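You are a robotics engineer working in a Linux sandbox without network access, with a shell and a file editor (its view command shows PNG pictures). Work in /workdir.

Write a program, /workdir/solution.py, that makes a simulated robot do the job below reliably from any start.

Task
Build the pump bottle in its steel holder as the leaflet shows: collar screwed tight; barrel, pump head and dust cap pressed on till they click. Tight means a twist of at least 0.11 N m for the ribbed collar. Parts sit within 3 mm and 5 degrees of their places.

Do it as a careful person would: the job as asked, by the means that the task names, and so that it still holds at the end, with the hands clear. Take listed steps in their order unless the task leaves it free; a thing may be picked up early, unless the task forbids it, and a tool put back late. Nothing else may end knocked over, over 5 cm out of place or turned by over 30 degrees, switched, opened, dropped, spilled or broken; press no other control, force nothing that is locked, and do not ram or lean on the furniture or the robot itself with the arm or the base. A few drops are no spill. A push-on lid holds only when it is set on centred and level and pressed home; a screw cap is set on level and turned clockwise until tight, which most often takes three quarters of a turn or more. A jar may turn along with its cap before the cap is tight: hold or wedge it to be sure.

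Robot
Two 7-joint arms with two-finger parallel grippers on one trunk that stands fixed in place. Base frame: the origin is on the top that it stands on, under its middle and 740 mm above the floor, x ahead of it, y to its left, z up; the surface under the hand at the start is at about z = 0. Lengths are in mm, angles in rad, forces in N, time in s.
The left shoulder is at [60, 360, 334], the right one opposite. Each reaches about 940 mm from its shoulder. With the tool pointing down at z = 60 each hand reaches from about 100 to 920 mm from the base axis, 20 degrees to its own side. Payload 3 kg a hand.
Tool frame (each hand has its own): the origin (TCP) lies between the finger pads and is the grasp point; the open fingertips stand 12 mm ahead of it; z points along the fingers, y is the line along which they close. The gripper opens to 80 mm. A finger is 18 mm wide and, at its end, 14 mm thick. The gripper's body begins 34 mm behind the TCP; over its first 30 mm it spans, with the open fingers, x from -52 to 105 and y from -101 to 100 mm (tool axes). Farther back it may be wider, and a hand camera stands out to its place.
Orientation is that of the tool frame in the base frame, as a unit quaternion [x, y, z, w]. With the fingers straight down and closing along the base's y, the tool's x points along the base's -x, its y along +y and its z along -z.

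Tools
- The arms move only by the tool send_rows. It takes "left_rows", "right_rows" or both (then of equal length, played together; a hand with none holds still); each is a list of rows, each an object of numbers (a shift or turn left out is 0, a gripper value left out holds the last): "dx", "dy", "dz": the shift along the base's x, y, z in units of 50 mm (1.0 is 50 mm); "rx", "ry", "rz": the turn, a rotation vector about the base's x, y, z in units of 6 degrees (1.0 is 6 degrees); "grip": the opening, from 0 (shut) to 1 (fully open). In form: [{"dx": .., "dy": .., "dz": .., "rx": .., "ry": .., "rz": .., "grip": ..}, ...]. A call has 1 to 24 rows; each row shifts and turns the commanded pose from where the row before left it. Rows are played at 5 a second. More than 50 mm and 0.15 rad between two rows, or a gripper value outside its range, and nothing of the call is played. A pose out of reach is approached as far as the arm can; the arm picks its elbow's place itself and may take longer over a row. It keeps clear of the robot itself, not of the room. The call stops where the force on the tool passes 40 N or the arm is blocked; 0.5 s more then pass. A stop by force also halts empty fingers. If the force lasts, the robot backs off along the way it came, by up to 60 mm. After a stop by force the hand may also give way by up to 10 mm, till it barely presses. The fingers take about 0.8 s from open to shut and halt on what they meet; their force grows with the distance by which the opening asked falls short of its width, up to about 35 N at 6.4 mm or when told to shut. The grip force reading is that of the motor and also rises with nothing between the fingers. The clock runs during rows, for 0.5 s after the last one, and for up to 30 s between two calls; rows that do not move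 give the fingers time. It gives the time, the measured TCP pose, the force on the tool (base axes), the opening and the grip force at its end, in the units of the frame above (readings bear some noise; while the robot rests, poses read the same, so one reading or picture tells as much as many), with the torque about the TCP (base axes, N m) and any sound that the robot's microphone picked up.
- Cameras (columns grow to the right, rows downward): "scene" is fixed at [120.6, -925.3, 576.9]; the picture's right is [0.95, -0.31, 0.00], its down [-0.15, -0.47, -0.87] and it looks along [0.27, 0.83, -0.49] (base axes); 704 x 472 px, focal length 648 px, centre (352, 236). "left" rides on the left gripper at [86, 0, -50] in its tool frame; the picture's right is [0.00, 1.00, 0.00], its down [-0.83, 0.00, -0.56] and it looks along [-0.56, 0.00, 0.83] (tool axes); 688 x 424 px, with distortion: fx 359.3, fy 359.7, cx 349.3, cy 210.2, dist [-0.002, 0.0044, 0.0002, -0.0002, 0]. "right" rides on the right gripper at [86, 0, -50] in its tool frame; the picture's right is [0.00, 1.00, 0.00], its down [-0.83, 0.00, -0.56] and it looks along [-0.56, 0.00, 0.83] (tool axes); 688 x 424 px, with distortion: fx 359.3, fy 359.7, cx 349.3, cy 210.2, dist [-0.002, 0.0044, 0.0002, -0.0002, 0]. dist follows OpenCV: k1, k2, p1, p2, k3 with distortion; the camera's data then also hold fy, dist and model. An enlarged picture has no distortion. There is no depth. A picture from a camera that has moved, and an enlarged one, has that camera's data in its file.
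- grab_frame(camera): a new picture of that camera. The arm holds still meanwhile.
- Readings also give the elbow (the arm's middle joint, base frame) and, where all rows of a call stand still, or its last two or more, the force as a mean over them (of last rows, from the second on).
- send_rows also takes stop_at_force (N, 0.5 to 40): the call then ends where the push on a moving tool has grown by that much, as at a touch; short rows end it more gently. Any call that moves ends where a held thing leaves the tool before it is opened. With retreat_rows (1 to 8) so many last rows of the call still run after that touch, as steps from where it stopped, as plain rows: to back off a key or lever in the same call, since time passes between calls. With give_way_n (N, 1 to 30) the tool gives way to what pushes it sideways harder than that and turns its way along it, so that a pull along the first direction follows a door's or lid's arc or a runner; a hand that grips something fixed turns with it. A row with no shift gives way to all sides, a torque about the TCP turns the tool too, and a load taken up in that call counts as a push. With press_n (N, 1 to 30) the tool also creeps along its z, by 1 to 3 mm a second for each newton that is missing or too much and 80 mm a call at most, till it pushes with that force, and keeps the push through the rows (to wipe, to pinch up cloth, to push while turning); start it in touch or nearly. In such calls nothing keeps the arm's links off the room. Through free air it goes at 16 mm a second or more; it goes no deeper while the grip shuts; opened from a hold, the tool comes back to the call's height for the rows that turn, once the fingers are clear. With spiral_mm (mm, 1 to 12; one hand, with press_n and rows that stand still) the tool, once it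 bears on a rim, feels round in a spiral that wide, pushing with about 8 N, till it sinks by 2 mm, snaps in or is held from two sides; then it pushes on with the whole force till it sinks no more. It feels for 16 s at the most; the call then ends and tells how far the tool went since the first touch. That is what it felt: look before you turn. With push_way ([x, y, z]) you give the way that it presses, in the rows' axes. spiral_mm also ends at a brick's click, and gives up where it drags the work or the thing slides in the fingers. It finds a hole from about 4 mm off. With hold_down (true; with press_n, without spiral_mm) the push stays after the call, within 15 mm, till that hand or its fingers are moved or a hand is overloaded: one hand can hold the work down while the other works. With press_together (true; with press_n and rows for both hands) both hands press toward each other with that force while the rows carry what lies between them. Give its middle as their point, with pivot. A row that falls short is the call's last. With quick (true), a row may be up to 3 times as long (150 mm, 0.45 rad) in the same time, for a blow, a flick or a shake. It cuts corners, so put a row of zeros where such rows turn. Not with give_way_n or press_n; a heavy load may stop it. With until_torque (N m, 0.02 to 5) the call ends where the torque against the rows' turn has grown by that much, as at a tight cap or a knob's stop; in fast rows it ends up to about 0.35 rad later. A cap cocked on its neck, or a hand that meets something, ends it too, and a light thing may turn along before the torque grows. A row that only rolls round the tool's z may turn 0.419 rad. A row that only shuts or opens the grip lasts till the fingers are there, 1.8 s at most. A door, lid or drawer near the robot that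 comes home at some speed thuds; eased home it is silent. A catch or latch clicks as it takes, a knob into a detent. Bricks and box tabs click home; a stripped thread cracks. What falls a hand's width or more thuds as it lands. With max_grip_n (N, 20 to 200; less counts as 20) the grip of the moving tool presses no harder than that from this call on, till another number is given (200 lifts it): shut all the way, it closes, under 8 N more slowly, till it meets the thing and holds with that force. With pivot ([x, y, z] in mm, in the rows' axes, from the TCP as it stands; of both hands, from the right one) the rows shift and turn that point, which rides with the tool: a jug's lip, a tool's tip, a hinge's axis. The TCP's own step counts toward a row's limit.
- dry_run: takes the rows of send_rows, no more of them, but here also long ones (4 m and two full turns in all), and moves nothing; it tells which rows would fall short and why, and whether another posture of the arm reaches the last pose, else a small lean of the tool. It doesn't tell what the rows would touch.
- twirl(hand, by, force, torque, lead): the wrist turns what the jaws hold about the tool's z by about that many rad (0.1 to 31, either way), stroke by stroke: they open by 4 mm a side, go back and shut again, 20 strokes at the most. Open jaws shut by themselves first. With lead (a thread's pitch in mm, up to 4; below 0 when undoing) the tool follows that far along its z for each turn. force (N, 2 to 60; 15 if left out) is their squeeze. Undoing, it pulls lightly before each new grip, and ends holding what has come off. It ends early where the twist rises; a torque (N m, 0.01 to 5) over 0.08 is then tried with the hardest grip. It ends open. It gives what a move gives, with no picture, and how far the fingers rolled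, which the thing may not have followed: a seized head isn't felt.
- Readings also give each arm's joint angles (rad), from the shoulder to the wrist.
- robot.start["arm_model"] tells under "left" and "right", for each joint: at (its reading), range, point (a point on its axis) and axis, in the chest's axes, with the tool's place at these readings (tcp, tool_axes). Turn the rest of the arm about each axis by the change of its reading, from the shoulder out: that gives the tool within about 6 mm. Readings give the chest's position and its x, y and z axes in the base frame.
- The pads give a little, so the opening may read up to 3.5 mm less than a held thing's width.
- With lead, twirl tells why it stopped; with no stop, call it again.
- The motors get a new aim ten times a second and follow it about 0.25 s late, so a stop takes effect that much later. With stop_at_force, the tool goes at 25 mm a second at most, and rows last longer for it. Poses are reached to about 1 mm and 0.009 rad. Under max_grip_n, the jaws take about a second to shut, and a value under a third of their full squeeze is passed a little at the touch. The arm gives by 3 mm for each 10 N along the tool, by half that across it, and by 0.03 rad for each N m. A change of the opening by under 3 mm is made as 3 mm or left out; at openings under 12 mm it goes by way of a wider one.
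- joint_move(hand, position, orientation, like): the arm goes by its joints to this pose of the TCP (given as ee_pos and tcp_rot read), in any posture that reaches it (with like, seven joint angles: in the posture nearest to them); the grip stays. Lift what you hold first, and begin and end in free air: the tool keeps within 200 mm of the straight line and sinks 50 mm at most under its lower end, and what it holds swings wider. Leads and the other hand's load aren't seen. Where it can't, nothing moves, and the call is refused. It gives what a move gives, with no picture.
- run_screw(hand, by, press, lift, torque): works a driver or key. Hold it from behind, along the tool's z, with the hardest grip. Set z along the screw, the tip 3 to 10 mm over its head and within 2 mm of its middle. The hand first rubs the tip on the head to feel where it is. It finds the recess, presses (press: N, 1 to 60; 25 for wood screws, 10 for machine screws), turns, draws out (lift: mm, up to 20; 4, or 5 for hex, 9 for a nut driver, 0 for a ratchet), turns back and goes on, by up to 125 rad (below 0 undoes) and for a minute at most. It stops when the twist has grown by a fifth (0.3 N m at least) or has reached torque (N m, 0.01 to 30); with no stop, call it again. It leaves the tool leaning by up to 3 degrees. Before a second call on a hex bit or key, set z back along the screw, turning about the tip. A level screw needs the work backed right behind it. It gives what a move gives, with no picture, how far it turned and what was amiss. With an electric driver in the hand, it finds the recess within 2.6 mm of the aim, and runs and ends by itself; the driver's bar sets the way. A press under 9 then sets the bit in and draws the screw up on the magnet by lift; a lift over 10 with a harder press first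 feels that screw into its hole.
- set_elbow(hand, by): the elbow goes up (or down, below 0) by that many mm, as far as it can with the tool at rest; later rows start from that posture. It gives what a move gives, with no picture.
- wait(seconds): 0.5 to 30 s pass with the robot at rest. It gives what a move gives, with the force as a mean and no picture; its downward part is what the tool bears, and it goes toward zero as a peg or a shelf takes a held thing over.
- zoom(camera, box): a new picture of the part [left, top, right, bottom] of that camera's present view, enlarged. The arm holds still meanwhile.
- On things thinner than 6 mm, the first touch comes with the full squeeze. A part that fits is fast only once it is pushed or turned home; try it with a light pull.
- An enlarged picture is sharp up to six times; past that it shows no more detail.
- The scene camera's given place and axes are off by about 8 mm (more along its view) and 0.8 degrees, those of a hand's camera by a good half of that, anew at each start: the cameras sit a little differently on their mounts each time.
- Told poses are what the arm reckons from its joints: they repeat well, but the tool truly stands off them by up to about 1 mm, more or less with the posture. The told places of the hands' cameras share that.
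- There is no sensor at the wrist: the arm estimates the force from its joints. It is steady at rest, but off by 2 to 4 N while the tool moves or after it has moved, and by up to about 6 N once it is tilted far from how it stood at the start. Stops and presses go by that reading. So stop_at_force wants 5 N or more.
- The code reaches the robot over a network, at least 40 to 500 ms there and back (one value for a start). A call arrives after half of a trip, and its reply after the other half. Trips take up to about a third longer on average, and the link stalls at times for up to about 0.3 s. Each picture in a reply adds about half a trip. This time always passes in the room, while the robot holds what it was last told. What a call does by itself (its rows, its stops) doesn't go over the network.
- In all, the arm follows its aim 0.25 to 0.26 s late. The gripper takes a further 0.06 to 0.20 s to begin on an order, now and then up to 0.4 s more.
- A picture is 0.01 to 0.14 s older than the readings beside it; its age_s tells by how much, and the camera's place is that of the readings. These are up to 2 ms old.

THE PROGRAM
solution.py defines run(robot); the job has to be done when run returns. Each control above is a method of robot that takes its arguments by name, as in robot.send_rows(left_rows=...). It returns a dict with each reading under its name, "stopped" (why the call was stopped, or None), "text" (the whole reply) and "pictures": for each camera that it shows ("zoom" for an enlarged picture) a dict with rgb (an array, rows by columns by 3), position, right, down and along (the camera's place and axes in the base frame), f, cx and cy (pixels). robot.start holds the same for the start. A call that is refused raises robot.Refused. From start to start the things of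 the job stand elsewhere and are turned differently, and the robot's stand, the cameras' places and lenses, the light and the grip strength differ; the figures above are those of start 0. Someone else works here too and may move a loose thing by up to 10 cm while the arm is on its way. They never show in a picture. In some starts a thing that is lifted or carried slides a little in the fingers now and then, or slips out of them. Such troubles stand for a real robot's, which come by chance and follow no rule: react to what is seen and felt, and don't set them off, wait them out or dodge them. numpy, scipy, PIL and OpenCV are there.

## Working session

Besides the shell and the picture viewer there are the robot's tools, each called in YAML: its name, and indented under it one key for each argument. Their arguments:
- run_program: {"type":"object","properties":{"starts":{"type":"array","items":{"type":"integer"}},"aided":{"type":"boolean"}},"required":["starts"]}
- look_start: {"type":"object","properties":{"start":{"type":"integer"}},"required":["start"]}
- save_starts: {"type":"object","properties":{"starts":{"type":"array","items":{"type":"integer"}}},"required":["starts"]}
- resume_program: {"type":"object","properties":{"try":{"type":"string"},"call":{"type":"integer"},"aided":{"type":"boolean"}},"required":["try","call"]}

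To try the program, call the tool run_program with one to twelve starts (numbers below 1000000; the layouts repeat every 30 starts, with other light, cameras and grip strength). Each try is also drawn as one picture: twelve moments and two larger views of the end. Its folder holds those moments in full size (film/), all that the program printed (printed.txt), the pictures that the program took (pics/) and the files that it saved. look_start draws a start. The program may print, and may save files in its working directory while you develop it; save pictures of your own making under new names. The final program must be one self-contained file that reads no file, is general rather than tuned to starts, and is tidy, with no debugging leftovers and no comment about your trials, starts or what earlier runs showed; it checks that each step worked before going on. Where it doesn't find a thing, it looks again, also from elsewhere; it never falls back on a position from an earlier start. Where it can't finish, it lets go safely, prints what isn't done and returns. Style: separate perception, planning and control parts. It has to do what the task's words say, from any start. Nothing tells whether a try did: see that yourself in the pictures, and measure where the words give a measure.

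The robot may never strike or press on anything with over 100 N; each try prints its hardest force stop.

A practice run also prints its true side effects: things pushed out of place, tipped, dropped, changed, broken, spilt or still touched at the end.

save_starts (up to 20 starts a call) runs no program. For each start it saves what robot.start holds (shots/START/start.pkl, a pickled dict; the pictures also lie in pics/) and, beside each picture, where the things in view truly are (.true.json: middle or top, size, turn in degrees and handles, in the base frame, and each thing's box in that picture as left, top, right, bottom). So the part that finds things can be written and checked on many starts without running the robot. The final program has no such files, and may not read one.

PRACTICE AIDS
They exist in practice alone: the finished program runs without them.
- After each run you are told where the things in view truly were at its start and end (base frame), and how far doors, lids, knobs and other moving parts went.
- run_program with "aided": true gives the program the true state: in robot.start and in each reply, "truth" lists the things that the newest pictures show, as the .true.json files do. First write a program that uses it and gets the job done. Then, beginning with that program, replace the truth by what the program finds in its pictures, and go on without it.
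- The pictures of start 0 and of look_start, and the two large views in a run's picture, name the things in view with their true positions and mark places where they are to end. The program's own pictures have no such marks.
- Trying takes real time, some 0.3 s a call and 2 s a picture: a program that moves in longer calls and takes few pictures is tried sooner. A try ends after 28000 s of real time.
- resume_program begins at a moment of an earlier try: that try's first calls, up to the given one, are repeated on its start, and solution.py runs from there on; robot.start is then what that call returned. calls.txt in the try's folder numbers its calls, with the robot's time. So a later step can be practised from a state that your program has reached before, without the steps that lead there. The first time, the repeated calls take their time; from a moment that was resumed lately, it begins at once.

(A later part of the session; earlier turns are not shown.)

```bash
cd /workdir/runs/025_start22 && head -40 printed.txt | cut -c1-330; ls; sed -n 1,110p log.txt | cut -c1-200
```

```text
   survey [ 2.48  0.34 -1.82] [-0.83 -0.49  0.12] [0.03 0.01] hol [ 247 -120   18] l0 s0.46 foo [227  64  24] l1 s0.40 pis [163 -91  18] l5 s0.45 col [ 215 -208   22] l3 s0.18 hea [337 -34  24] l1 s0.41 rin [ 223 -240   16] l1 s0.18 pum [280 -45  32] l0 s0.40 bar [ 271 -314   55] l8 s0.07 cap [ 270 -319   27] l3 s0.20
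-- foot call 44 clock 57.7 real 51
   #0 53 examine foot [227.47  63.98   8.69] d [ 0.52 -0.7  -0.73] l0.0 s0.44 x1.00 err [ 0.47 -0.02 -0.81]
   #1 57 still foot [227.54  64.11   8.69] d [0.07 0.13 0.  ] l0.0 s0.40 x0.00 err [ 0.54  0.11 -0.81]
   #2 65 still holder [ 247.42 -119.85    9.  ] d [ 0.   -0.07  0.  ] l0.0 s0.44 x0.00 err [0.42 0.15 0.  ]
   #3 66 load foot [ 248.47 -118.97   80.47] d [0.19 0.32 0.27] l1.5 s0.38 x0.32 err [ 0.18 -0.2  -0.04]
    69 gap -0.2048213350923831
   #4 80 examine foot [ 247.2  -120.14   19.06] d [-0.21 -0.36  0.06] l0.0 s0.43 x1.00 err [ 0.2  -0.14 -0.44]
The foot is in place.
-- piston call 80 clock 107.9 real 97
   #5 86 examine piston [162.39 -91.1    9.43] d [ 0.24  0.13 -0.94] l0.0 s0.37 x1.00 err [ 0.39 -0.1   0.68]
   #6 90 still piston [162.04 -91.14   9.43] d [-0.34 -0.03  0.  ] l0.0 s0.45 x0.00 err [ 0.04 -0.14  0.68]
   #7 110 still foot [ 246.96 -120.11   19.06] d [-0.24  0.04  0.  ] l0.0 s0.41 x0.00 err [-0.04 -0.11 -0.44]
   #8 111 load piston [ 246.98 -121.19  101.44] d [ 0.04  0.35 -0.29] l1.1 s0.49 x0.44 err [-0.16 -0.22  0.69]
    116 gap 0.6265668281510415
   #9 127 examine piston [ 247.41 -120.25   43.73] d [ 0.21 -0.1   0.73] l0.0 s0.36 x1.00 err [ 0.41 -0.25  0.98]
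The piston is in place.
-- barrel call 127 clock 164.9 real 153
   #10 133 examine barrel [ 270.6  -317.72   13.21] d [-2.1  2.8  3. ] l0.0 s0.07 x0.67 err [ -66.4  -347.72    4.21]
   #11 139 examine barrel [ 258.43 -317.76   87.72] d [-15.08 -16.52  -9.12] l169.6 s0.07 x0.74 err [ -70.48 -347.8   -10.55]
Setback: the barrel is not where it was looked for.
   survey [ 2.48  0.34 -1.82] [-0.83 -0.49  0.12] [0.03 0.01] hol [ 247 -120   18] l0 s0.46 foo [ 247 -120   34] l0 s0.43 pis [ 247 -120   51] l0 s0.36 col [ 215 -208   22] l3 s0.18 hea [337 -34  24] l1 s0.41 rin [ 223 -240   16] l1 s0.18 pum [280 -45  32] l0 s0.40 bar [ 271 -314   55] l8 s0.07 cap [ 270 -319   27] l3 s0.20
Setback: the left hand did not get through: None.
   survey [ 2.48  0.34 -1.82] [-0.83 -0.49  0.12] [0.03 0.01] hol [ 247 -120   18] l0 s0.46 foo [ 247 -120   34] l0 s0.43 pis [ 247 -120   51] l0 s0.36 col [ 215 -208   22] l3 s0.18 hea [337 -34  24] l1 s0.41 rin [ 223 -240   16] l1 s0.18 pum [280 -45  32] l0 s0.40 bar [ 271 -314   55] l8 s0.07 cap [ 270 -319   27] l3 s0.20
Setback: the left hand did not get through: None.
   survey [ 2.48  0.34 -1.82] [-0.83 -0.49  0.12] [0.03 0.01] hol [ 247 -120   18] l0 s0.46 foo [ 247 -120   34] l0 s0.43 pis [ 247 -120   51] l0 s0.36 col [ 215 -208   22] l3 s0.18 hea [337 -34  24] l1 s0.41 rin [ 223 -240   16] l1 s0.18 pum [280 -45  32] l0 s0.40 bar [ 271 -314   55] l8 s0.07 cap [ 270 -319   27] l3 s0.20
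Setback: the left hand did not get through: None.
   survey [ 2.48  0.34 -1.82] [-0.83 -0.49  0.12] [0.03 0.01] hol [ 247 -120   18] l0 s0.46 foo [ 247 -120   34] l0 s0.43 pis [ 247 -120   51] l0 s0.36 col [ 215 -208   22] l3 s0.18 hea [337 -34  24] l1 s0.41 rin [ 223 -240   16] l1 s0.18 pum [280 -45  32] l0 s0.40 bar [ 271 -314   55] l8 s0.07 cap [ 270 -319   27] l3 s0.20
Setback: the left hand did not get through: None.
   survey [ 2.48  0.34 -1.82] [-0.83 -0.49  0.12] [0.03 0.01] hol [ 247 -120   18] l0 s0.46 foo [ 247 -120   34] l0 s0.43 pis [ 247 -120   51] l0 s0.36 col [ 215 -208   22] l3 s0.18 hea [337 -34  24] l1 s0.41 rin [ 223 -240   16] l1 s0.18 pum [280 -45  32] l0 s0.40 bar [ 271 -314   55] l8 s0.07 cap [ 270 -319   27] l3 s0.20
Setback: the left hand did not get through: None.
   survey [ 2.48  0.34 -1.82] [-0.83 -0.49  0.12] [0.03 0.01] hol [ 247 -120   18] l0 s0.46 foo [ 247 -120   34] l0 s0.43 pis [ 247 -120   51] l0 s0.36 col [ 215 -208   22] l3 s0.18 hea [337 -34  24] l1 s0.41 rin [ 223 -240   16] l1 s0.18 pum [280 -45  32] l0 s0.40 bar [ 271 -314   55] l8 s0.07 cap [ 270 -319   27] l3 s0.20
Setback: the left hand did not get through: None.
Not done: the barrel is not in place; the pump is not in place; the collar is not in place; the head is not in place; the cap is not in place.
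end call 180 clock 214.4 real 183
calls.txt
film
film.png
fit000.pkl
fit001.pkl
fit002.pkl
fit003.pkl
fit004.pkl
fit005.pkl
fit006.pkl
fit007.pkl
fit008.pkl
fit009.pkl
fit010.pkl
fit011.pkl
log.txt
pics
printed.txt
solution.py
state_barrel_127.pkl
state_foot_44.pkl
state_piston_80.pkl
1 1.1 send_rows left 1  [546.2 122.3 275.7] -0.0 0.0 0.0 [-0.1, 0.1, 0.2] 79.9  ["left joints allow a turn about the tool's z of:[4.014, -1.571]"]
2 1.9 send_rows right 1  [ 471.6 -375.9  261.5] -0.0 0.0 0.0 [0.1, 0.1, 0.0] 79.9  ["right joints allow a turn about the tool's z of:[2.269, -4.363]"]
3 1.9 dry_run right 1  [ 471.6 -375.9  261.5] -0.0 0.0 0.0 [0.1, 0.1, 0.0] 79.9  
4 3.6 send_rows right 4  [ 471.  -375.8  339.9] -0.0 0.0 0.0 [0.8, 1.7, -0.4] 79.9  ["right joints allow a turn about the tool's z of:[2.269, -4.538]"]
5 6.5 joint_move right 0  [ 400.3 -749.4  399.8] -44.9 -0.1 0.1 [0.3, 2.3, -0.8] 79.9  
6 7.3 send_rows left 1  [546.2 122.3 275.6] -0.0 0.0 0.0 [0.0, 0.2, 0.1] 79.9  ["left joints allow a turn about the tool's z of:[4.014, -1.571]"]
7 7.3 dry_run left 1  [546.2 122.3 275.6] -0.0 0.0 0.0 [0.0, 0.2, 0.1] 79.9  
8 8.8 send_rows left 3  [546.  122.5 340.2] -0.0 0.0 0.0 [-1.4, 0.3, 0.0] 79.9  ["left joints allow a turn about the tool's z of:[4.014, -1.571]"]
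9 10.9 joint_move left 0  [ 329.5 -169.9  480.2] -0.0 25.1 0.1 [-0.5, 0.0, -0.3] 79.9  
10 10.9 grab_frame left 0  [ 329.5 -169.9  480.2] -0.0 25.1 0.1 [-0.5, 0.0, -0.3] 79.9  ['taken:']
11 10.9 dry_run left 4  [ 329.5 -169.9  480.2] -0.0 25.1 0.1 [-0.5, 0.0, -0.3] 79.9  
12 13.7 send_rows left 8  [235.2  21.6 316.1] 0.2 14.7 -0.3 [-0.7, -0.7, -0.5] 79.9  ["left joints allow a turn about the tool's z of:[5.585, -1.92]"]
13 13.7 grab_frame left 0  [235.2  21.6 316.1] 0.2 14.7 -0.3 [-0.7, -0.7, -0.5] 79.9  ['taken:']
14 13.7 dry_run left 4  [235.2  21.6 316.1] 0.2 14.7 -0.3 [-0.7, -0.7, -0.5] 79.9  ['left hand would fall short:row 3, 4 (row 3: the arm would meet the other arm; short by 19.0 mm and 0.0 rad; no clea
15 13.7 dry_run left 4  [235.2  21.6 316.1] 0.2 14.7 -0.3 [-0.7, -0.7, -0.5] 79.9  ['left hand would fall short:row 4 (row 4: the arm would meet the other arm; short by 20.0 mm and 0.0 rad; no clear p
16 13.7 dry_run left 10  [235.2  21.6 316.1] 0.2 14.7 -0.3 [-0.7, -0.7, -0.5] 79.9  ["left hand would fall short:row 4, 5, 6, 7, 8, 9, 10 (row 4: the arm would meet the robot's body; short by 27.0 mm 
17 13.7 dry_run left 10  [235.2  21.6 316.1] 0.2 14.7 -0.3 [-0.7, -0.7, -0.5] 79.9  ["left hand would fall short:row 4, 5, 6, 7, 8, 10 (row 4: the arm would meet the robot's body; short by 27.0 mm and
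18 13.7 dry_run left 4  [235.2  21.6 316.1] 0.2 14.7 -0.3 [-0.7, -0.7, -0.5] 79.9  
19 17.9 send_rows left 12  [ 271.7 -141.6  289.6] -80.0 0.3 0.4 [-0.7, -0.9, -1.1] 79.9  ["left joints allow a turn about the tool's z of:[3.316, -2.269]"]
20 17.9 grab_frame left 0  [ 271.7 -141.6  289.6] -80.0 0.3 0.4 [-0.7, -0.9, -1.1] 79.9  ['taken:']
21 17.9 dry_run left 3  [ 271.7 -141.6  289.6] -80.0 0.3 0.4 [-0.7, -0.9, -1.1] 79.9  
22 20.0 send_rows left 5  [296.3 -67.3 322.2] -89.9 29.7 -0.1 [-1.3, 0.1, 0.5] 79.9  ["left joints allow a turn about the tool's z of:[3.316, -2.443]"]
23 20.0 grab_frame left 0  [296.3 -67.3 322.2] -89.9 29.7 -0.1 [-1.3, 0.1, 0.5] 79.9  ['taken:']
24 20.0 dry_run left 4  [296.3 -67.3 322.2] -89.9 29.7 -0.1 [-1.3, 0.1, 0.5] 79.9  
25 23.5 send_rows left 12  [365.1  33.  344. ] -170.4 15.2 0.1 [-0.2, -0.8, 1.0] 79.9  ["left joints allow a turn about the tool's z of:[1.92, -4.887]"]
26 23.5 grab_frame left 0  [365.1  33.  344. ] -170.4 15.2 0.1 [-0.2, -0.8, 1.0] 79.9  ['taken:']
27 23.5 dry_run left 4  [365.1  33.  344. ] -170.4 15.2 0.1 [-0.2, -0.8, 1.0] 79.9  
28 26.0 send_rows left 7  [ 382.6 -188.1  336.4] -149.5 10.1 -0.2 [0.1, 0.8, 0.5] 79.9  ["left joints allow a turn about the tool's z of:[2.269, -3.665]"]
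29 26.0 grab_frame left 0  [ 382.6 -188.1  336.4] -149.5 10.1 -0.2 [0.1, 0.8, 0.5] 79.9  ['taken:']
30 26.0 dry_run left 4  [ 382.6 -188.1  336.4] -149.5 10.1 -0.2 [0.1, 0.8, 0.5] 79.9  
31 40.9 send_rows left 8  [ 258.  -113.5  113.7] -149.9 0.2 0.3 [-0.8, -0.4, 0.1] 79.9  ["left joints allow a turn about the tool's z of:[2.967, -4.189]"]
32 40.9 zoom left 0  [ 258.  -113.5  113.7] -149.9 0.2 0.3 [-0.8, -0.4, 0.1] 79.9  ['2.02 times; it has an f, cx and cy of its own:']
33 40.9 dry_run left 4  [ 258.  -113.5  113.7] -149.9 0.2 0.3 [-0.8, -0.4, 0.1] 79.9  
34 44.6 send_rows left 13  [ 241.8 -109.7  112.8] -59.6 -0.4 -0.2 [-1.0, 0.7, -0.9] 79.9  ["left joints allow a turn about the tool's z of:[4.538, -2.443]"]
35 44.6 zoom left 0  [ 241.8 -109.7  112.8] -59.6 -0.4 -0.2 [-1.0, 0.7, -0.9] 79.9  ['2.00 times; it has an f, cx and cy of its own:']
36 44.6 dry_run left 4  [ 241.8 -109.7  112.8] -59.6 -0.4 -0.2 [-1.0, 0.7, -0.9] 79.9  
37 48.4 send_rows left 13  [ 236.6 -126.6  112.5] 30.3 0.1 0.1 [-0.1, 2.2, -1.1] 79.9  ["left joints allow a turn about the tool's z of:[6.109, -0.873]"]
38 48.4 zoom left 0  [ 236.6 -126.6  112.5] 30.3 0.1 0.1 [-0.1, 2.2, -1.1] 79.9  ['2.01 times; it has an f, cx and cy of its own:']
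39 48.4 dry_run left 4  [ 236.6 -126.6  112.5] 30.3 0.1 0.1 [-0.1, 2.2, -1.1] 79.9  ["left hand would fall short:row 3, 4 (row 3: the arm would meet the robot's body; short by 6.0 mm and 0.576 rad; an
40 48.4 dry_run left 4  [ 236.6 -126.6  112.5] 30.3 0.1 0.1 [-0.1, 2.2, -1.1] 79.9  ["left hand would fall short:row 3, 4 (row 3: the arm would meet the robot's body; short by 7.0 mm and 0.593 rad; an
41 48.4 dry_run left 8  [ 236.6 -126.6  112.5] 30.3 0.1 0.1 [-0.1, 2.2, -1.1] 79.9  
42 54.8 send_rows left 24  [ 247.6 -128.7  112.4] -152.3 0.2 0.1 [-0.5, 0.0, -0.1] 79.9  ["left joints allow a turn about the tool's z of:[2.793, -4.014]"]
43 57.7 send_rows left 11  [ 254.1 -130.   112.7] 120.1 0.0 -0.2 [-0.8, 0.9, 0.1] 79.9  ["left joints allow a turn about the tool's z of:[1.396, -5.585]"]
44 57.7 zoom left 0  [ 254.1 -130.   112.7] 120.1 0.0 -0.2 [-0.8, 0.9, 0.1] 79.9  ['2.00 times; it has an f, cx and cy of its own:']
45 57.7 dry_run left 3  [ 254.1 -130.   112.7] 120.1 0.0 -0.2 [-0.8, 0.9, 0.1] 79.9  
46 63.7 send_rows left 6  [232.9  54.1 118.3] 120.4 -0.0 0.2 [0.0, 1.0, -0.8] 79.9  ["left joints allow a turn about the tool's z of:[0.524, -5.934]"]
47 63.7 zoom left 0  [232.9  54.1 118.3] 120.4 -0.0 0.2 [0.0, 1.0, -0.8] 79.9  ['2.94 times; it has an f, cx and cy of its own:']
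48 63.7 dry_run left 4  [232.9  54.1 118.3] 120.4 -0.0 0.2 [0.0, 1.0, -0.8] 79.9  ['left hand would fall short:row 3, 4 (row 3: joint 7 at its end (1 is at the shoulder); short by 1.0 mm and 0.105 rad
49 63.7 dry_run left 4  [232.9  54.1 118.3] 120.4 -0.0 0.2 [0.0, 1.0, -0.8] 79.9  ['left hand would fall short:row 3, 4 (row 3: joint 2, 7 at its end (1 is at the shoulder); short by 0.0 mm and 0.052 
50 63.7 dry_run left 8  [232.9  54.1 118.3] 120.4 -0.0 0.2 [0.0, 1.0, -0.8] 79.9  
51 70.1 send_rows left 24  [221.   56.2 118.4] -57.1 -0.1 0.2 [-0.7, 0.5, -1.2] 79.9  ["left joints allow a turn about the tool's z of:[3.665, -2.793]"]
52 73.0 send_rows left 11  [216.2  57.3 118.8] 30.3 0.1 0.0 [-1.3, -1.3, -1.1] 79.9  ["left joints allow a turn about the tool's z of:[5.236, -1.222]"]
53 73.0 zoom left 0  [216.2  57.3 118.8] 30.3 0.1 0.0 [-1.3, -1.3, -1.1] 79.9  ['2.96 times; it has an f, cx and cy of its own:']
54 75.8 send_rows left 1  [215.7  57.  118.7] 30.1 0.1 0.0 [-1.0, -1.0, -1.6] 54.1  ["left joints allow a turn about the tool's z of:[5.236, -1.222]"]
55 75.8 dry_run left 4  [215.7  57.  118.7] 30.1 0.1 0.0 [-1.0, -1.0, -1.6] 54.1  
56 77.4 send_rows left 3  [227.   64.1  76.6] 30.1 -0.2 0.2 [-0.9, 0.6, -0.3] 54.1  ["left joints allow a turn about the tool's z of:[6.109, -0.349]"]
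57 77.4 zoom left 0  [227.   64.1  76.6] 30.1 -0.2 0.2 [-0.9, 0.6, -0.3] 54.1  ['2.26 times; it has an f, cx and cy of its own:']
58 79.0 send_rows left 1  [227.5  63.8  65.1] 30.5 -0.0 -0.4 [0.4, 1.1, 0.1] 54.1  ["left joints allow a turn about the tool's z of:[6.109, -1.396]"]
59 81.5 send_rows left 9 {'stop_at_force': 8.0} [228.   64.1  31.4] 30.5 0.2 0.3 [0.8, 0.6, 1.6] 54.1  ["left joints allow a turn about the tool's z of:[6.109, -1.396]"]
60 82.4 send_rows left 1  [227.4  63.7  31.5] 30.0 0.1 -0.2 [-1.1, 0.6, 0.7] 54.1  ["left joints allow a turn about the tool's z of:[6.109, -1.396]"]
61 84.0 send_rows left 1  [227.4  63.6  31.5] 30.0 0.1 -0.2 [-1.2, 0.7, 0.8] 38.8  ["left joints allow a turn about the tool's z of:[6.109, -1.396]"]
62 85.1 send_rows left 2  [227.1  63.5  56.9] 29.9 0.1 -0.3 [-0.5, 0.9, -0.1] 38.8  ["left joints allow a turn about the tool's z of:[6.109, -1.396]"]
63 85.1 dry_run left 4  [227.1  63.5  56.9] 29.9 0.1 -0.3 [-0.5, 0.9, -0.1] 38.8  
64 87.5 send_rows left 8  [ 248.1 -119.5  103. ] 30.0 0.1 0.3 [-3.3, 0.3, -1.5] 38.8  ["left joints allow a turn about the tool's z of:[6.109, -0.873]"]
65 87.5 zoom left 0  [ 248.1 -119.5  103. ] 30.0 0.1 0.3 [-3.3, 0.3, -1.5] 38.8  ['1.84 times; it has an f, cx and cy of its own:']
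66 87.5 zoom left 0  [ 248.1 -119.5  103. ] 30.0 0.1 0.3 [-3.3, 0.3, -1.5] 38.8  ['1.79 times; it has an f, cx and cy of its own:']
67 90.6 send_rows left 4  [ 247.3 -120.1   55.8] 30.0 0.1 -0.1 [0.4, 1.6, 0.5] 38.8  ["left joints allow a turn about the tool's z of:[6.109, -1.047]"]
68 93.4 send_rows left 9 {'stop_at_force': 7.0} [ 247.  -120.1   41.7] 30.0 0.1 -0.1 [-0.2, -1.2, -0.5] 38.8 stopped in row 9 (left hand): the force on the tool changed by as much as was asked; the co
69 94.8 send_rows left 2 {'stop_at_force': 7.0} [ 247.  -120.    41.6] 30.0 0.1 -0.1 [-0.9, 0.0, -0.4] 38.8 stopped in row 2 (left hand): the force on the tool changed by as much as was asked; the com
70 96.0 send_rows left 1  [ 247.  -120.    41.6] 30.0 0.1 -0.1 [-0.9, 0.1, -0.7] 53.7  ["left joints allow a turn about the tool's z of:[6.109, -1.047]"]
71 97.1 send_rows left 2  [ 247.3 -119.9   74.5] 30.0 0.1 -0.1 [-0.5, -0.5, -1.0] 53.7  ["left joints allow a turn about the tool's z of:[6.109, -0.873]"]
72 97.1 dry_run left 3  [ 247.3 -119.9   74.5] 30.0 0.1 -0.1 [-0.5, -0.5, -1.0] 53.7  
73 98.6 send_rows left 3  [ 236.4 -126.2  128.4] 30.0 -0.3 0.3 [-1.0, -1.0, 0.0] 53.7  ["left joints allow a turn about the tool's z of:[6.109, -0.349]"]
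74 98.6 zoom left 0  [ 236.4 -126.2  128.4] 30.0 -0.3 0.3 [-1.0, -1.0, 0.0] 53.7  ['2.96 times; it has an f, cx and cy of its own:']
75 98.6 dry_run left 4  [ 236.4 -126.2  128.4] 30.0 -0.3 0.3 [-1.0, -1.0, 0.0] 53.7  ["left hand would fall short:row 3, 4 (row 3: the arm would meet the robot's body; short by 7.0 mm and 0.576 rad; a
76 98.6 dry_run left 4  [ 236.4 -126.2  128.4] 30.0 -0.3 0.3 [-1.0, -1.0, 0.0] 53.7  ["left hand would fall short:row 3, 4 (row 3: the arm would meet the robot's body; short by 7.0 mm and 0.593 rad; a
77 98.6 dry_run left 8  [ 236.4 -126.2  128.4] 30.0 -0.3 0.3 [-1.0, -1.0, 0.0] 53.7  
78 105.0 send_rows left 24  [ 248.3 -128.7  128.4] -152.8 0.1 0.0 [-3.2, 0.4, -1.4] 53.7  ["left joints allow a turn about the tool's z of:[2.793, -3.491]"]
79 107.9 send_rows left 11  [ 253.7 -129.3  128.9] 120.2 0.0 -0.2 [-0.2, 0.1, 0.3] 53.7  ["left joints allow a turn about the tool's z of:[1.396, -5.061]"]
80 107.9 zoom left 0  [ 253.7 -129.3  128.9] 120.2 0.0 -0.2 [-0.2, 0.1, 0.3] 53.7  ['2.96 times; it has an f, cx and cy of its own:']
81 107.9 dry_run left 3  [ 253.7 -129.3  128.9] 120.2 0.0 -0.2 [-0.2, 0.1, 0.3] 53.7  
82 111.4 send_rows left 4  [ 168.3 -102.   111.8] 120.3 0.2 -0.1 [-1.1, 0.3, -0.5] 53.7  ["left joints allow a turn about the tool's z of:[1.571, -4.887]"]
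83 111.4 zoom left 0  [ 168.3 -102.   111.8] 120.3 0.2 -0.1 [-1.1, 0.3, -0.5] 53.7  ['3.73 times; it has an f, cx and cy of its own:']
84 111.4 dry_run left 4  [ 168.3 -102.   111.8] 120.3 0.2 -0.1 [-1.1, 0.3, -0.5] 53.7  
85 115.1 send_rows left 13  [153.5 -97.2 111.4] 29.8 -0.1 0.1 [-1.2, -0.5, -0.6] 53.7  ["left joints allow a turn about the tool's z of:[0.0, -6.283]"]
86 115.1 zoom left 0  [153.5 -97.2 111.4] 29.8 -0.1 0.1 [-1.2, -0.5, -0.6] 53.7  ['3.69 times; it has an f, cx and cy of its own:']
87 118.0 send_rows left 1  [153.2 -97.2 111.8] 30.0 -0.1 0.1 [-0.4, -0.9, -0.4] 45.6  ["left joints allow a turn about the tool's z of:[0.0, -6.283]"]
88 118.0 dry_run left 4  [153.2 -97.2 111.8] 30.0 -0.1 0.1 [-0.4, -0.9, -0.4] 45.6  
89 119.5 send_rows left 3  [161.5 -91.5  69.6] 30.0 -0.1 0.1 [0.7, 1.0, 0.1] 45.6  ["left joints allow a turn about the tool's z of:[0.0, -6.283]"]
90 119.5 zoom left 0  [161.5 -91.5  69.6] 30.0 -0.1 0.1 [0.7, 1.0, 0.1] 45.6  ['2.86 times; it has an f, cx and cy of its own:']
91 121.2 send_rows left 2  [163.3 -90.5  57. ] 30.0 -0.1 0.2 [-0.3, 1.3, 1.2] 45.6  ["left joints allow a turn about the tool's z of:[0.0, -6.283]"]
92 122.1 send_rows left 1  [162.3 -91.2  57.8] 29.5 0.1 -0.3 [-1.6, 0.6, 0.2] 45.6  ["left joints allow a turn about the tool's z of:[0.0, -6.283]"]
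93 124.5 send_rows left 9 {'stop_at_force': 8.0} [161.9 -91.3  24.3] 29.9 0.2 0.2 [-0.4, 0.5, -0.5] 45.6  ["left joints allow a turn about the tool's z of:[0.0, -6.283]"]
94 125.4 send_rows left 1  [162.1 -91.3  24.5] 29.8 0.2 0.1 [-0.5, 0.6, -0.6] 45.6  ["left joints allow a turn about the tool's z of:[0.0, -6.283]"]
95 126.3 send_rows left 1  [162.9 -90.6  24.3] 29.9 -0.4 -0.3 [-0.5, 1.1, -0.2] 45.6  ["left joints allow a turn about the tool's z of:[0.0, -6.283]"]
96 127.2 send_rows left 1  [162.  -91.4  24.4] 29.9 -0.3 0.2 [-1.0, 0.8, 0.4] 45.6  ["left joints allow a turn about the tool's z of:[0.0, -6.283]"]
97 128.0 send_rows left 1  [163.  -90.7  24.4] 29.3 0.2 0.1 [-1.2, 0.5, -0.1] 45.6  ["left joints allow a turn about the tool's z of:[0.0, -6.283]"]
98 128.9 send_rows left 1  [162.3 -91.3  24.5] 29.9 0.2 0.2 [-1.7, -0.5, -0.2] 45.6  ["left joints allow a turn about the tool's z of:[0.0, -6.283]"]
99 130.7 send_rows left 1  [162.4 -91.3  24.4] 29.9 0.2 0.2 [-1.7, -0.6, 0.1] 30.9  ["left joints allow a turn about the tool's z of:[0.0, -6.283]"]
100 131.8 send_rows left 2  [162.4 -91.3  49.5] 29.8 0.2 0.2 [-1.5, -1.5, -0.9] 30.9  ["left joints allow a turn about the tool's z of:[0.0, -6.283]"]
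101 131.8 dry_run left 4  [162.4 -91.3  49.5] 29.8 0.2 0.2 [-1.5, -1.5, -0.9] 30.9  ['left hand would fall short:row 2, 3, 4 (row 2: joint 7 at its end (1 is at the shoulder); short by 42.0 mm and 0.0
102 131.8 dry_run left 4  [162.4 -91.3  49.5] 29.8 0.2 0.2 [-1.5, -1.5, -0.9] 30.9  ['left hand would fall short:row 2, 3, 4 (row 2: joint 2, 7 at its end (1 is at the shoulder); short by 35.0 mm and 
103 131.8 dry_run left 11  [162.4 -91.3  49.5] 29.8 0.2 0.2 [-1.5, -1.5, -0.9] 30.9  ['left hand would fall short:row 2, 3, 4, 5, 9, 10, 11 (row 2: joint 7 at its end (1 is at the shoulder); short by 
104 131.8 dry_run left 11  [162.4 -91.3  49.5] 29.8 0.2 0.2 [-1.5, -1.5, -0.9] 30.9  ['left hand would fall short:row 2, 3, 4, 5, 9, 10, 11 (row 2: joint 7 at its end (1 is at the shoulder); short by 
105 131.8 dry_run left 4  [162.4 -91.3  49.5] 29.8 0.2 0.2 [-1.5, -1.5, -0.9] 30.9  ['left hand would fall short:row 2, 3, 4 (row 2: joint 7 at its end (1 is at the shoulder); short by 93.0 mm and 0.4
106 131.8 dry_run left 4  [162.4 -91.3  49.5] 29.8 0.2 0.2 [-1.5, -1.5, -0.9] 30.9  ['left hand would fall short:row 2, 3, 4 (row 2: joint 7 at its end (1 is at the shoulder); short by 77.0 mm and 0.4
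107 131.8 dry_run left 11  [162.4 -91.3  49.5] 29.8 0.2 0.2 [-1.5, -1.5, -0.9] 30.9  
108 138.8 send_rows left 24  [ 208.3 -107.8   86.1] -149.5 0.0 -0.1 [-2.5, 0.5, -0.1] 30.9  ["left joints allow a turn about the tool's z of:[3.142, -4.014]"]
109 143.3 send_rows left 19  [ 246.8 -121.6  116.7] 0.1 -0.0 0.2 [-0.2, 0.8, -0.3] 30.9  ["left joints allow a turn about the tool's z of:[5.585, -0.873]"]
110 143.3 zoom left 0  [ 246.8 -121.6  116.7] 0.1 -0.0 0.2 [-0.2, 0.8, -0.3] 30.9  ['2.68 times; it has an f, cx and cy of its own:']
```

```bash
cd /workdir/runs/025_start22 && sed -n 128,182p log.txt | cut -c1-260 | sed 's/\["left joints allow.*//' ; ls pics | head -30; cat /workdir/dev/t_survey.py /workdir/dev/P.py /workdir/dev/mont.py
```

```text
128 164.9 dry_run left 3  [ 245.7 -133.2  144.8] 90.1 0.2 0.0 [-1.6, 1.4, -0.6] 45.2  
129 169.7 send_rows left 6  [ 269.6 -325.8  148.5] 90.3 -0.0 0.2 [-0.9, 0.5, -0.2] 45.2  
130 169.7 zoom left 0  [ 269.6 -325.8  148.5] 90.3 -0.0 0.2 [-0.9, 0.5, -0.2] 45.2  ['1.72 times; it has an f, cx and cy of its own:']
131 169.7 dry_run left 4  [ 269.6 -325.8  148.5] 90.3 -0.0 0.2 [-0.9, 0.5, -0.2] 45.2  
132 173.5 send_rows left 13  [ 284.2 -314.5  150.2] -179.7 0.0 -0.1 [-0.3, -0.1, 0.2] 45.2  
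133 173.5 zoom left 0  [ 284.2 -314.5  150.2] -179.7 0.0 -0.1 [-0.3, -0.1, 0.2] 45.2  ['1.74 times; it has an f, cx and cy of its own:']
134 173.5 dry_run left 3  [ 284.2 -314.5  150.2] -179.7 0.0 -0.1 [-0.3, -0.1, 0.2] 45.2  
135 176.3 send_rows left 2  [ 284.1 -314.5  149.2] -179.9 0.0 -0.2 [-0.2, -0.2, 0.7] 45.2  
136 176.3 zoom left 0  [ 284.1 -314.5  149.2] -179.9 0.0 -0.2 [-0.2, -0.2, 0.7] 45.2  ['1.73 times; it has an f, cx and cy of its own:']
137 176.3 dry_run left 4  [ 284.1 -314.5  149.2] -179.9 0.0 -0.2 [-0.2, -0.2, 0.7] 45.2  
138 180.1 send_rows left 13  [ 272.5 -325.8  147.8] 89.8 -0.1 0.2 [-1.4, 0.7, 0.3] 45.2  
139 180.1 zoom left 0  [ 272.5 -325.8  147.8] 89.8 -0.1 0.2 [-1.4, 0.7, 0.3] 45.2  ['1.73 times; it has an f, cx and cy of its own:']
140 183.4 send_rows right 1  [ 399.6 -750.   399.7] -44.9 -0.1 0.1 [0.2, 2.0, -0.3] 79.9  ["right joints allow a turn about the tool's z of:[2.094, -3.491]"]
141 184.5 send_rows left 1  [ 272.4 -325.7  147.8] 90.2 -0.1 0.2 [-1.4, 0.8, 0.2] 57.1  
142 185.8 send_rows left 6  [ 272.1 -326.   197.8] 90.2 -0.1 0.2 [-1.5, 0.6, -1.4] 57.1  ['left hand out of reach, approached as far as the arm can:row 3 (row 3: the arm would meet the other arm; short by 5.0 mm and 0.0 rad)', "left joints allow a turn about t
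143 187.0 send_rows left 1  [ 272.  -326.   197.6] 90.2 -0.1 0.2 [-1.7, 0.5, -1.3] 79.9  
144 187.0 dry_run left 1  [ 272.  -326.   197.6] 90.2 -0.1 0.2 [-1.7, 0.5, -1.3] 79.9  ['left hand would fall short:row 1 (row 1: the arm would meet the other arm; short by 142.0 mm and 0.0 rad; no clear posture reaches the last pose from here; it does with th
145 188.1 send_rows left 4  [ 272.  -326.   197.6] 90.2 -0.1 0.2 [-1.8, 0.6, -1.3] 79.9  ['left hand out of reach, approached as far as the arm can:row 1 (row 1: the arm would meet the other arm; short by 20.0 mm and 0.0 rad)', "left joints allow a turn about 
146 188.9 send_rows right 1  [ 399.6 -750.   399.7] -44.9 -0.1 0.1 [0.2, 1.9, -0.2] 79.9  ["right joints allow a turn about the tool's z of:[0.0, -3.491]"]
147 189.8 send_rows left 1  [ 272.  -326.   197.6] 90.2 -0.1 0.2 [-1.7, 0.6, -1.3] 79.9  
148 190.7 send_rows left 6  [ 272.  -326.   197.6] 90.2 -0.1 0.2 [-1.7, 0.7, -1.2] 79.9  ['left hand out of reach, approached as far as the arm can:row 1 (row 1: the arm would meet the other arm; short by 18.0 mm and 0.0 rad)', "left joints allow a turn about 
149 191.6 send_rows left 1  [ 272.  -326.   197.6] 90.2 -0.1 0.2 [-1.8, 0.6, -1.3] 79.9  
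150 191.6 dry_run left 1  [ 272.  -326.   197.6] 90.2 -0.1 0.2 [-1.8, 0.6, -1.3] 79.9  ['left hand would fall short:row 1 (row 1: the arm would meet the other arm; short by 142.0 mm and 0.0 rad; no clear posture reaches the last pose from here; it does with th
151 192.6 send_rows left 4  [ 272.  -326.   197.6] 90.2 -0.1 0.2 [-1.7, 0.5, -1.3] 79.9  ['left hand out of reach, approached as far as the arm can:row 1 (row 1: the arm would meet the other arm; short by 20.0 mm and 0.0 rad)', "left joints allow a turn about 
152 193.5 send_rows right 1  [ 399.6 -750.   399.7] -44.9 -0.1 0.1 [0.2, 1.9, 0.0] 79.9  ["right joints allow a turn about the tool's z of:[0.0, -3.491]"]
153 194.3 send_rows left 1  [ 272.  -326.   197.6] 90.2 -0.1 0.2 [-1.8, 0.6, -1.3] 79.9  
154 195.2 send_rows left 6  [ 272.  -326.   197.6] 90.2 -0.1 0.2 [-1.8, 0.6, -1.4] 79.9  ['left hand out of reach, approached as far as the arm can:row 1 (row 1: the arm would meet the other arm; short by 18.0 mm and 0.0 rad)', "left joints allow a turn about 
155 196.1 send_rows left 1  [ 272.  -326.   197.6] 90.2 -0.1 0.2 [-1.8, 0.6, -1.4] 79.9  
156 196.1 dry_run left 1  [ 272.  -326.   197.6] 90.2 -0.1 0.2 [-1.8, 0.6, -1.4] 79.9  ['left hand would fall short:row 1 (row 1: the arm would meet the other arm; short by 142.0 mm and 0.0 rad; no clear posture reaches the last pose from here; it does with th
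157 197.1 send_rows left 4  [ 272.  -326.   197.6] 90.2 -0.1 0.2 [-1.6, 0.6, -1.3] 79.9  ['left hand out of reach, approached as far as the arm can:row 1 (row 1: the arm would meet the other arm; short by 20.0 mm and 0.0 rad)', "left joints allow a turn about 
158 198.0 send_rows right 1  [ 399.6 -750.   399.7] -44.9 -0.1 0.1 [0.1, 1.9, -0.1] 79.9  ["right joints allow a turn about the tool's z of:[0.0, -3.491]"]
159 198.9 send_rows left 1  [ 272.  -326.   197.6] 90.2 -0.1 0.2 [-1.8, 0.7, -1.3] 79.9  
160 199.8 send_rows left 6  [ 272.  -326.   197.6] 90.2 -0.1 0.2 [-1.8, 0.6, -1.5] 79.9  ['left hand out of reach, approached as far as the arm can:row 1 (row 1: the arm would meet the other arm; short by 18.0 mm and 0.0 rad)', "left joints allow a turn about 
161 200.6 send_rows left 1  [ 272.  -326.   197.6] 90.2 -0.1 0.2 [-1.9, 0.6, -1.4] 79.9  
162 200.6 dry_run left 1  [ 272.  -326.   197.6] 90.2 -0.1 0.2 [-1.9, 0.6, -1.4] 79.9  ['left hand would fall short:row 1 (row 1: the arm would meet the other arm; short by 142.0 mm and 0.0 rad; no clear posture reaches the last pose from here; it does with th
163 201.7 send_rows left 4  [ 272.  -326.   197.6] 90.2 -0.1 0.2 [-1.8, 0.6, -1.4] 79.9  ['left hand out of reach, approached as far as the arm can:row 1 (row 1: the arm would meet the other arm; short by 20.0 mm and 0.0 rad)', "left joints allow a turn about 
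164 202.5 send_rows right 1  [ 399.6 -750.   399.7] -44.9 -0.1 0.1 [0.2, 1.9, -0.2] 79.9  ["right joints allow a turn about the tool's z of:[0.0, -3.491]"]
165 203.4 send_rows left 1  [ 272.  -326.   197.6] 90.2 -0.1 0.2 [-1.8, 0.6, -1.3] 79.9  
166 204.3 send_rows left 6  [ 272.  -326.   197.6] 90.2 -0.1 0.2 [-1.8, 0.6, -1.3] 79.9  ['left hand out of reach, approached as far as the arm can:row 1 (row 1: the arm would meet the other arm; short by 18.0 mm and 0.0 rad)', "left joints allow a turn about 
167 205.2 send_rows left 1  [ 272.  -326.   197.6] 90.2 -0.1 0.2 [-1.8, 0.6, -1.4] 79.9  
168 205.2 dry_run left 1  [ 272.  -326.   197.6] 90.2 -0.1 0.2 [-1.8, 0.6, -1.4] 79.9  ['left hand would fall short:row 1 (row 1: the arm would meet the other arm; short by 142.0 mm and 0.0 rad; no clear posture reaches the last pose from here; it does with th
169 206.2 send_rows left 4  [ 272.  -326.   197.6] 90.2 -0.1 0.2 [-1.7, 0.6, -1.4] 79.9  ['left hand out of reach, approached as far as the arm can:row 1 (row 1: the arm would meet the other arm; short by 20.0 mm and 0.0 rad)', "left joints allow a turn about 
170 207.1 send_rows right 1  [ 399.6 -750.   399.7] -44.9 -0.1 0.1 [0.0, 1.9, 0.3] 79.9  ["right joints allow a turn about the tool's z of:[0.0, -3.491]"]
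171 207.9 send_rows left 1  [ 272.  -326.   197.6] 90.2 -0.1 0.2 [-1.8, 0.4, -1.3] 79.9  
172 208.8 send_rows left 6  [ 272.  -326.   197.6] 90.2 -0.1 0.2 [-1.8, 0.6, -1.4] 79.9  ['left hand out of reach, approached as far as the arm can:row 1 (row 1: the arm would meet the other arm; short by 18.0 mm and 0.0 rad)', "left joints allow a turn about 
173 209.7 send_rows left 1  [ 272.  -326.   197.6] 90.2 -0.1 0.2 [-1.8, 0.6, -1.3] 79.9  
174 209.7 dry_run left 1  [ 272.  -326.   197.6] 90.2 -0.1 0.2 [-1.8, 0.6, -1.3] 79.9  ['left hand would fall short:row 1 (row 1: the arm would meet the other arm; short by 142.0 mm and 0.0 rad; no clear posture reaches the last pose from here; it does with th
175 210.7 send_rows left 4  [ 272.  -326.   197.6] 90.2 -0.1 0.2 [-1.8, 0.6, -1.2] 79.9  ['left hand out of reach, approached as far as the arm can:row 1 (row 1: the arm would meet the other arm; short by 20.0 mm and 0.0 rad)', "left joints allow a turn about 
176 211.6 send_rows right 1  [ 399.6 -750.   399.7] -44.9 -0.1 0.1 [0.2, 2.1, 0.1] 79.9  ["right joints allow a turn about the tool's z of:[0.0, -3.491]"]
177 212.5 send_rows left 1  [ 272.  -326.   197.6] 90.2 -0.1 0.2 [-1.8, 0.7, -1.3] 79.9  
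178 213.3 send_rows left 6  [ 272.  -326.   197.6] 90.2 -0.1 0.2 [-1.7, 0.6, -1.3] 79.9  ['left hand out of reach, approached as far as the arm can:row 1 (row 1: the arm would meet the other arm; short by 18.0 mm and 0.0 rad)', "left joints allow a turn about 
179 213.3 dry_run left 1  [ 272.  -326.   197.6] 90.2 -0.1 0.2 [-1.7, 0.6, -1.3] 79.9  ['left hand would fall short:row 1 (row 1: the arm would meet the other arm; short by 142.0 mm and 0.0 rad; no clear posture reaches the last pose from here; it does with th
180 214.4 send_rows left 4  [ 272.  -326.   197.6] 90.2 -0.1 0.2 [-1.8, 0.6, -1.3] 79.9  ['left hand out of reach, approached as far as the arm can:row 1 (row 1: the arm would meet the other arm; short by 20.0 mm and 0.0 rad)', "left joints allow a turn about 
000_left.json
000_left.png
000_right.json
000_right.png
000_scene.json
000_scene.png
011_left.json
011_left.png
015_left.json
015_left.png
022_left.json
022_left.png
026_left.json
026_left.png
029_left.json
029_left.png
033_left.json
033_left.png
037_zoom.json
037_zoom.png
041_zoom.json
041_zoom.png
044_zoom.json
044_zoom.png
051_zoom.json
051_zoom.png
055_zoom.json
055_zoom.png
062_zoom.json
062_zoom.png
from P import *
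FD={k:Finder(k) for k in (HOLDER,FOOT,PISTON,COLLAR,HEAD,RING,PUMP,BARREL,CAP)}
for f in sorted(glob.glob('/workdir/runs/024*/survey.pkl')):
    if len(sys.argv)>1 and f.split('start')[1][:2] not in sys.argv[1:]: continue
    d=pickle.load(open(f,'rb')); T={t['name']:t for v in d for t in v['truth']}
    t0=time.time(); m=Mount(); V=[View(v['pic'],m,fingers(v['state'],'left')) for v in d]
    m.grey=learn_grey(V[0]); pts=calibrate(m,V); B=find_board(V); L=find_leaflet(pts,B); s0=m.shift.copy()
    for v in V: v.board=B
    spots=occupied_spots(V,B,L)
    H=find_candidates(FD[HOLDER],V,spots,B.levels,[],.3)[0]; H=calibrate_on(m,V,FD[HOLDER],H); t1=time.time()
    spots=occupied_spots(V,B,L,H); th=[H]
    s=f[23:26]+str(s0)+str(m.shift)+' %d '%len(spots)
    for k in list(FD)[1:]:
        c=find_candidates(FD[k],V,spots,lambda p,r:B.levels(p,r,H),th,.3)
        if not c: s+='| %s NONE '%k.name; continue
        t=c[0]; th.append(t)
        n=[n for n,kk in NAMES.items() if kk is k]
        e=np.linalg.norm(t.middle-T[n[0]]['centre']) if n else 0
        far=[x.score for x in c if np.linalg.norm(x.middle-t.middle)>20]
        s+='| %s %.2f/%.2f e%.1f l%d%s '%(t.kind.name[:2],t.score,max(far+[0]),e,t.lean,' y%d'%wrap(bearing(t.axis)-T[n[0]]['yaw']) if t.kind is BARREL and t.lean>45 else '')
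    print(s.replace('0.','.'),'%.0f %.0f s'%(t1-t0,time.time()-t1),flush=True)
import sys,pickle,glob,time
src=''.join(open('/workdir/src/'+f).read() for f in sorted(__import__('os').listdir('/workdir/src')) if f.endswith('.py'))
import types
M=types.ModuleType('sol'); sys.modules['sol']=M; open('/tmp/sol_cat.py','w').write(src); exec(compile(src,'/tmp/sol_cat.py','exec'),M.__dict__)
globals().update({k:v for k,v in M.__dict__.items() if not k.startswith('__')})
np.set_printoptions(precision=2,suppress=True,linewidth=200)
NAMES={'steel bottle holder':HOLDER,'bottle foot':FOOT,'piston':PISTON,'frosted barrel':BARREL,'pump':PUMP,'ribbed collar':COLLAR,'pump head':HEAD,'dust cap':CAP}
def fingers(state,h):
    P=np.array(state[h+'_ee_pos']); Q=Rotation.from_quat(state[h+'_tcp_rot']).as_matrix(); o=state[h+'_opening']/2; out=[]
    for s in(-1,1):
        out.append(np.array([[x,s*(o+y),z] for x in(-11,11) for y in(-1,16) for z in(-7,14)])@Q.T+P)
        out.append(np.array([[x,s*(o+y),z] for x in(-12,12) for y,z in((6,0),(17,0),(10,-34),(30,-34),(30,-20))])@Q.T+P)
    return out
def draw(view,things,s=1,fd={}):
    im=cv2.resize(view.rgb[:,:,::-1],None,fx=s,fy=s,interpolation=cv2.INTER_CUBIC)
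    for t in things:
        F=fd.get(t.kind) or fd.setdefault(t.kind,Finder(t.kind))
        u,v,d,w=F.fine.trace(view,t.base[None],t.axis[None])
        for a,b,c in zip(u[0],v[0],w[0]):
            if c>0 and abs(a)<5000 and abs(b)<5000: cv2.circle(im,(int(((a+.5)*s-.5)*4),int(((b+.5)*s-.5)*4)),3,(0,255,0),-1,cv2.LINE_AA,2)
    return im
import sys
from PIL import Image
def mont(files,out,cols=2,rot=0,scale=1.0):
    ims=[Image.open(f).convert('RGB').rotate(rot) for f in files]
    if scale!=1: ims=[i.resize((int(i.width*scale),int(i.height*scale)),Image.LANCZOS) for i in ims]
    w=max(i.width for i in ims);h=max(i.height for i in ims)
    M=Image.new('RGB',(w*cols,h*((len(ims)+cols-1)//cols)))
    for k,i in enumerate(ims): M.paste(i,((k%cols)*w,(k//cols)*h))
    M.save(out)
if __name__=='__main__':
    mont(sys.argv[5:],sys.argv[1],int(sys.argv[2]),int(sys.argv[3]),float(sys.argv[4]))
```

```bash
cd /workdir/runs/025_start22 && python ../../dev/mont.py /tmp/m.png 2 0 1 pics/011_left.png pics/015_left.png pics/022_left.png pics/026_left.png pics/029_left.png pics/033_left.png; head -30 calls.txt | cut -c1-150
```

```text
1 1.1 s send_rows
2 1.9 s send_rows
3 2.1 s dry_run
4 3.6 s send_rows
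5 6.5 s joint_move
6 7.3 s send_rows
7 7.5 s dry_run
8 8.8 s send_rows
9 10.9 s joint_move
10 11.1 s grab_frame
11 11.4 s dry_run
12 13.7 s send_rows
13 13.8 s grab_frame
14 14.1 s dry_run
15 14.3 s dry_run
16 14.4 s dry_run
17 14.7 s dry_run
18 14.9 s dry_run
19 17.9 s send_rows
20 18.1 s grab_frame
21 18.4 s dry_run
22 20.0 s send_rows
23 20.2 s grab_frame
24 20.5 s dry_run
25 23.5 s send_rows
26 23.7 s grab_frame
27 24.0 s dry_run
28 26.0 s send_rows
29 26.2 s grab_frame
30 38.6 s dry_run
```

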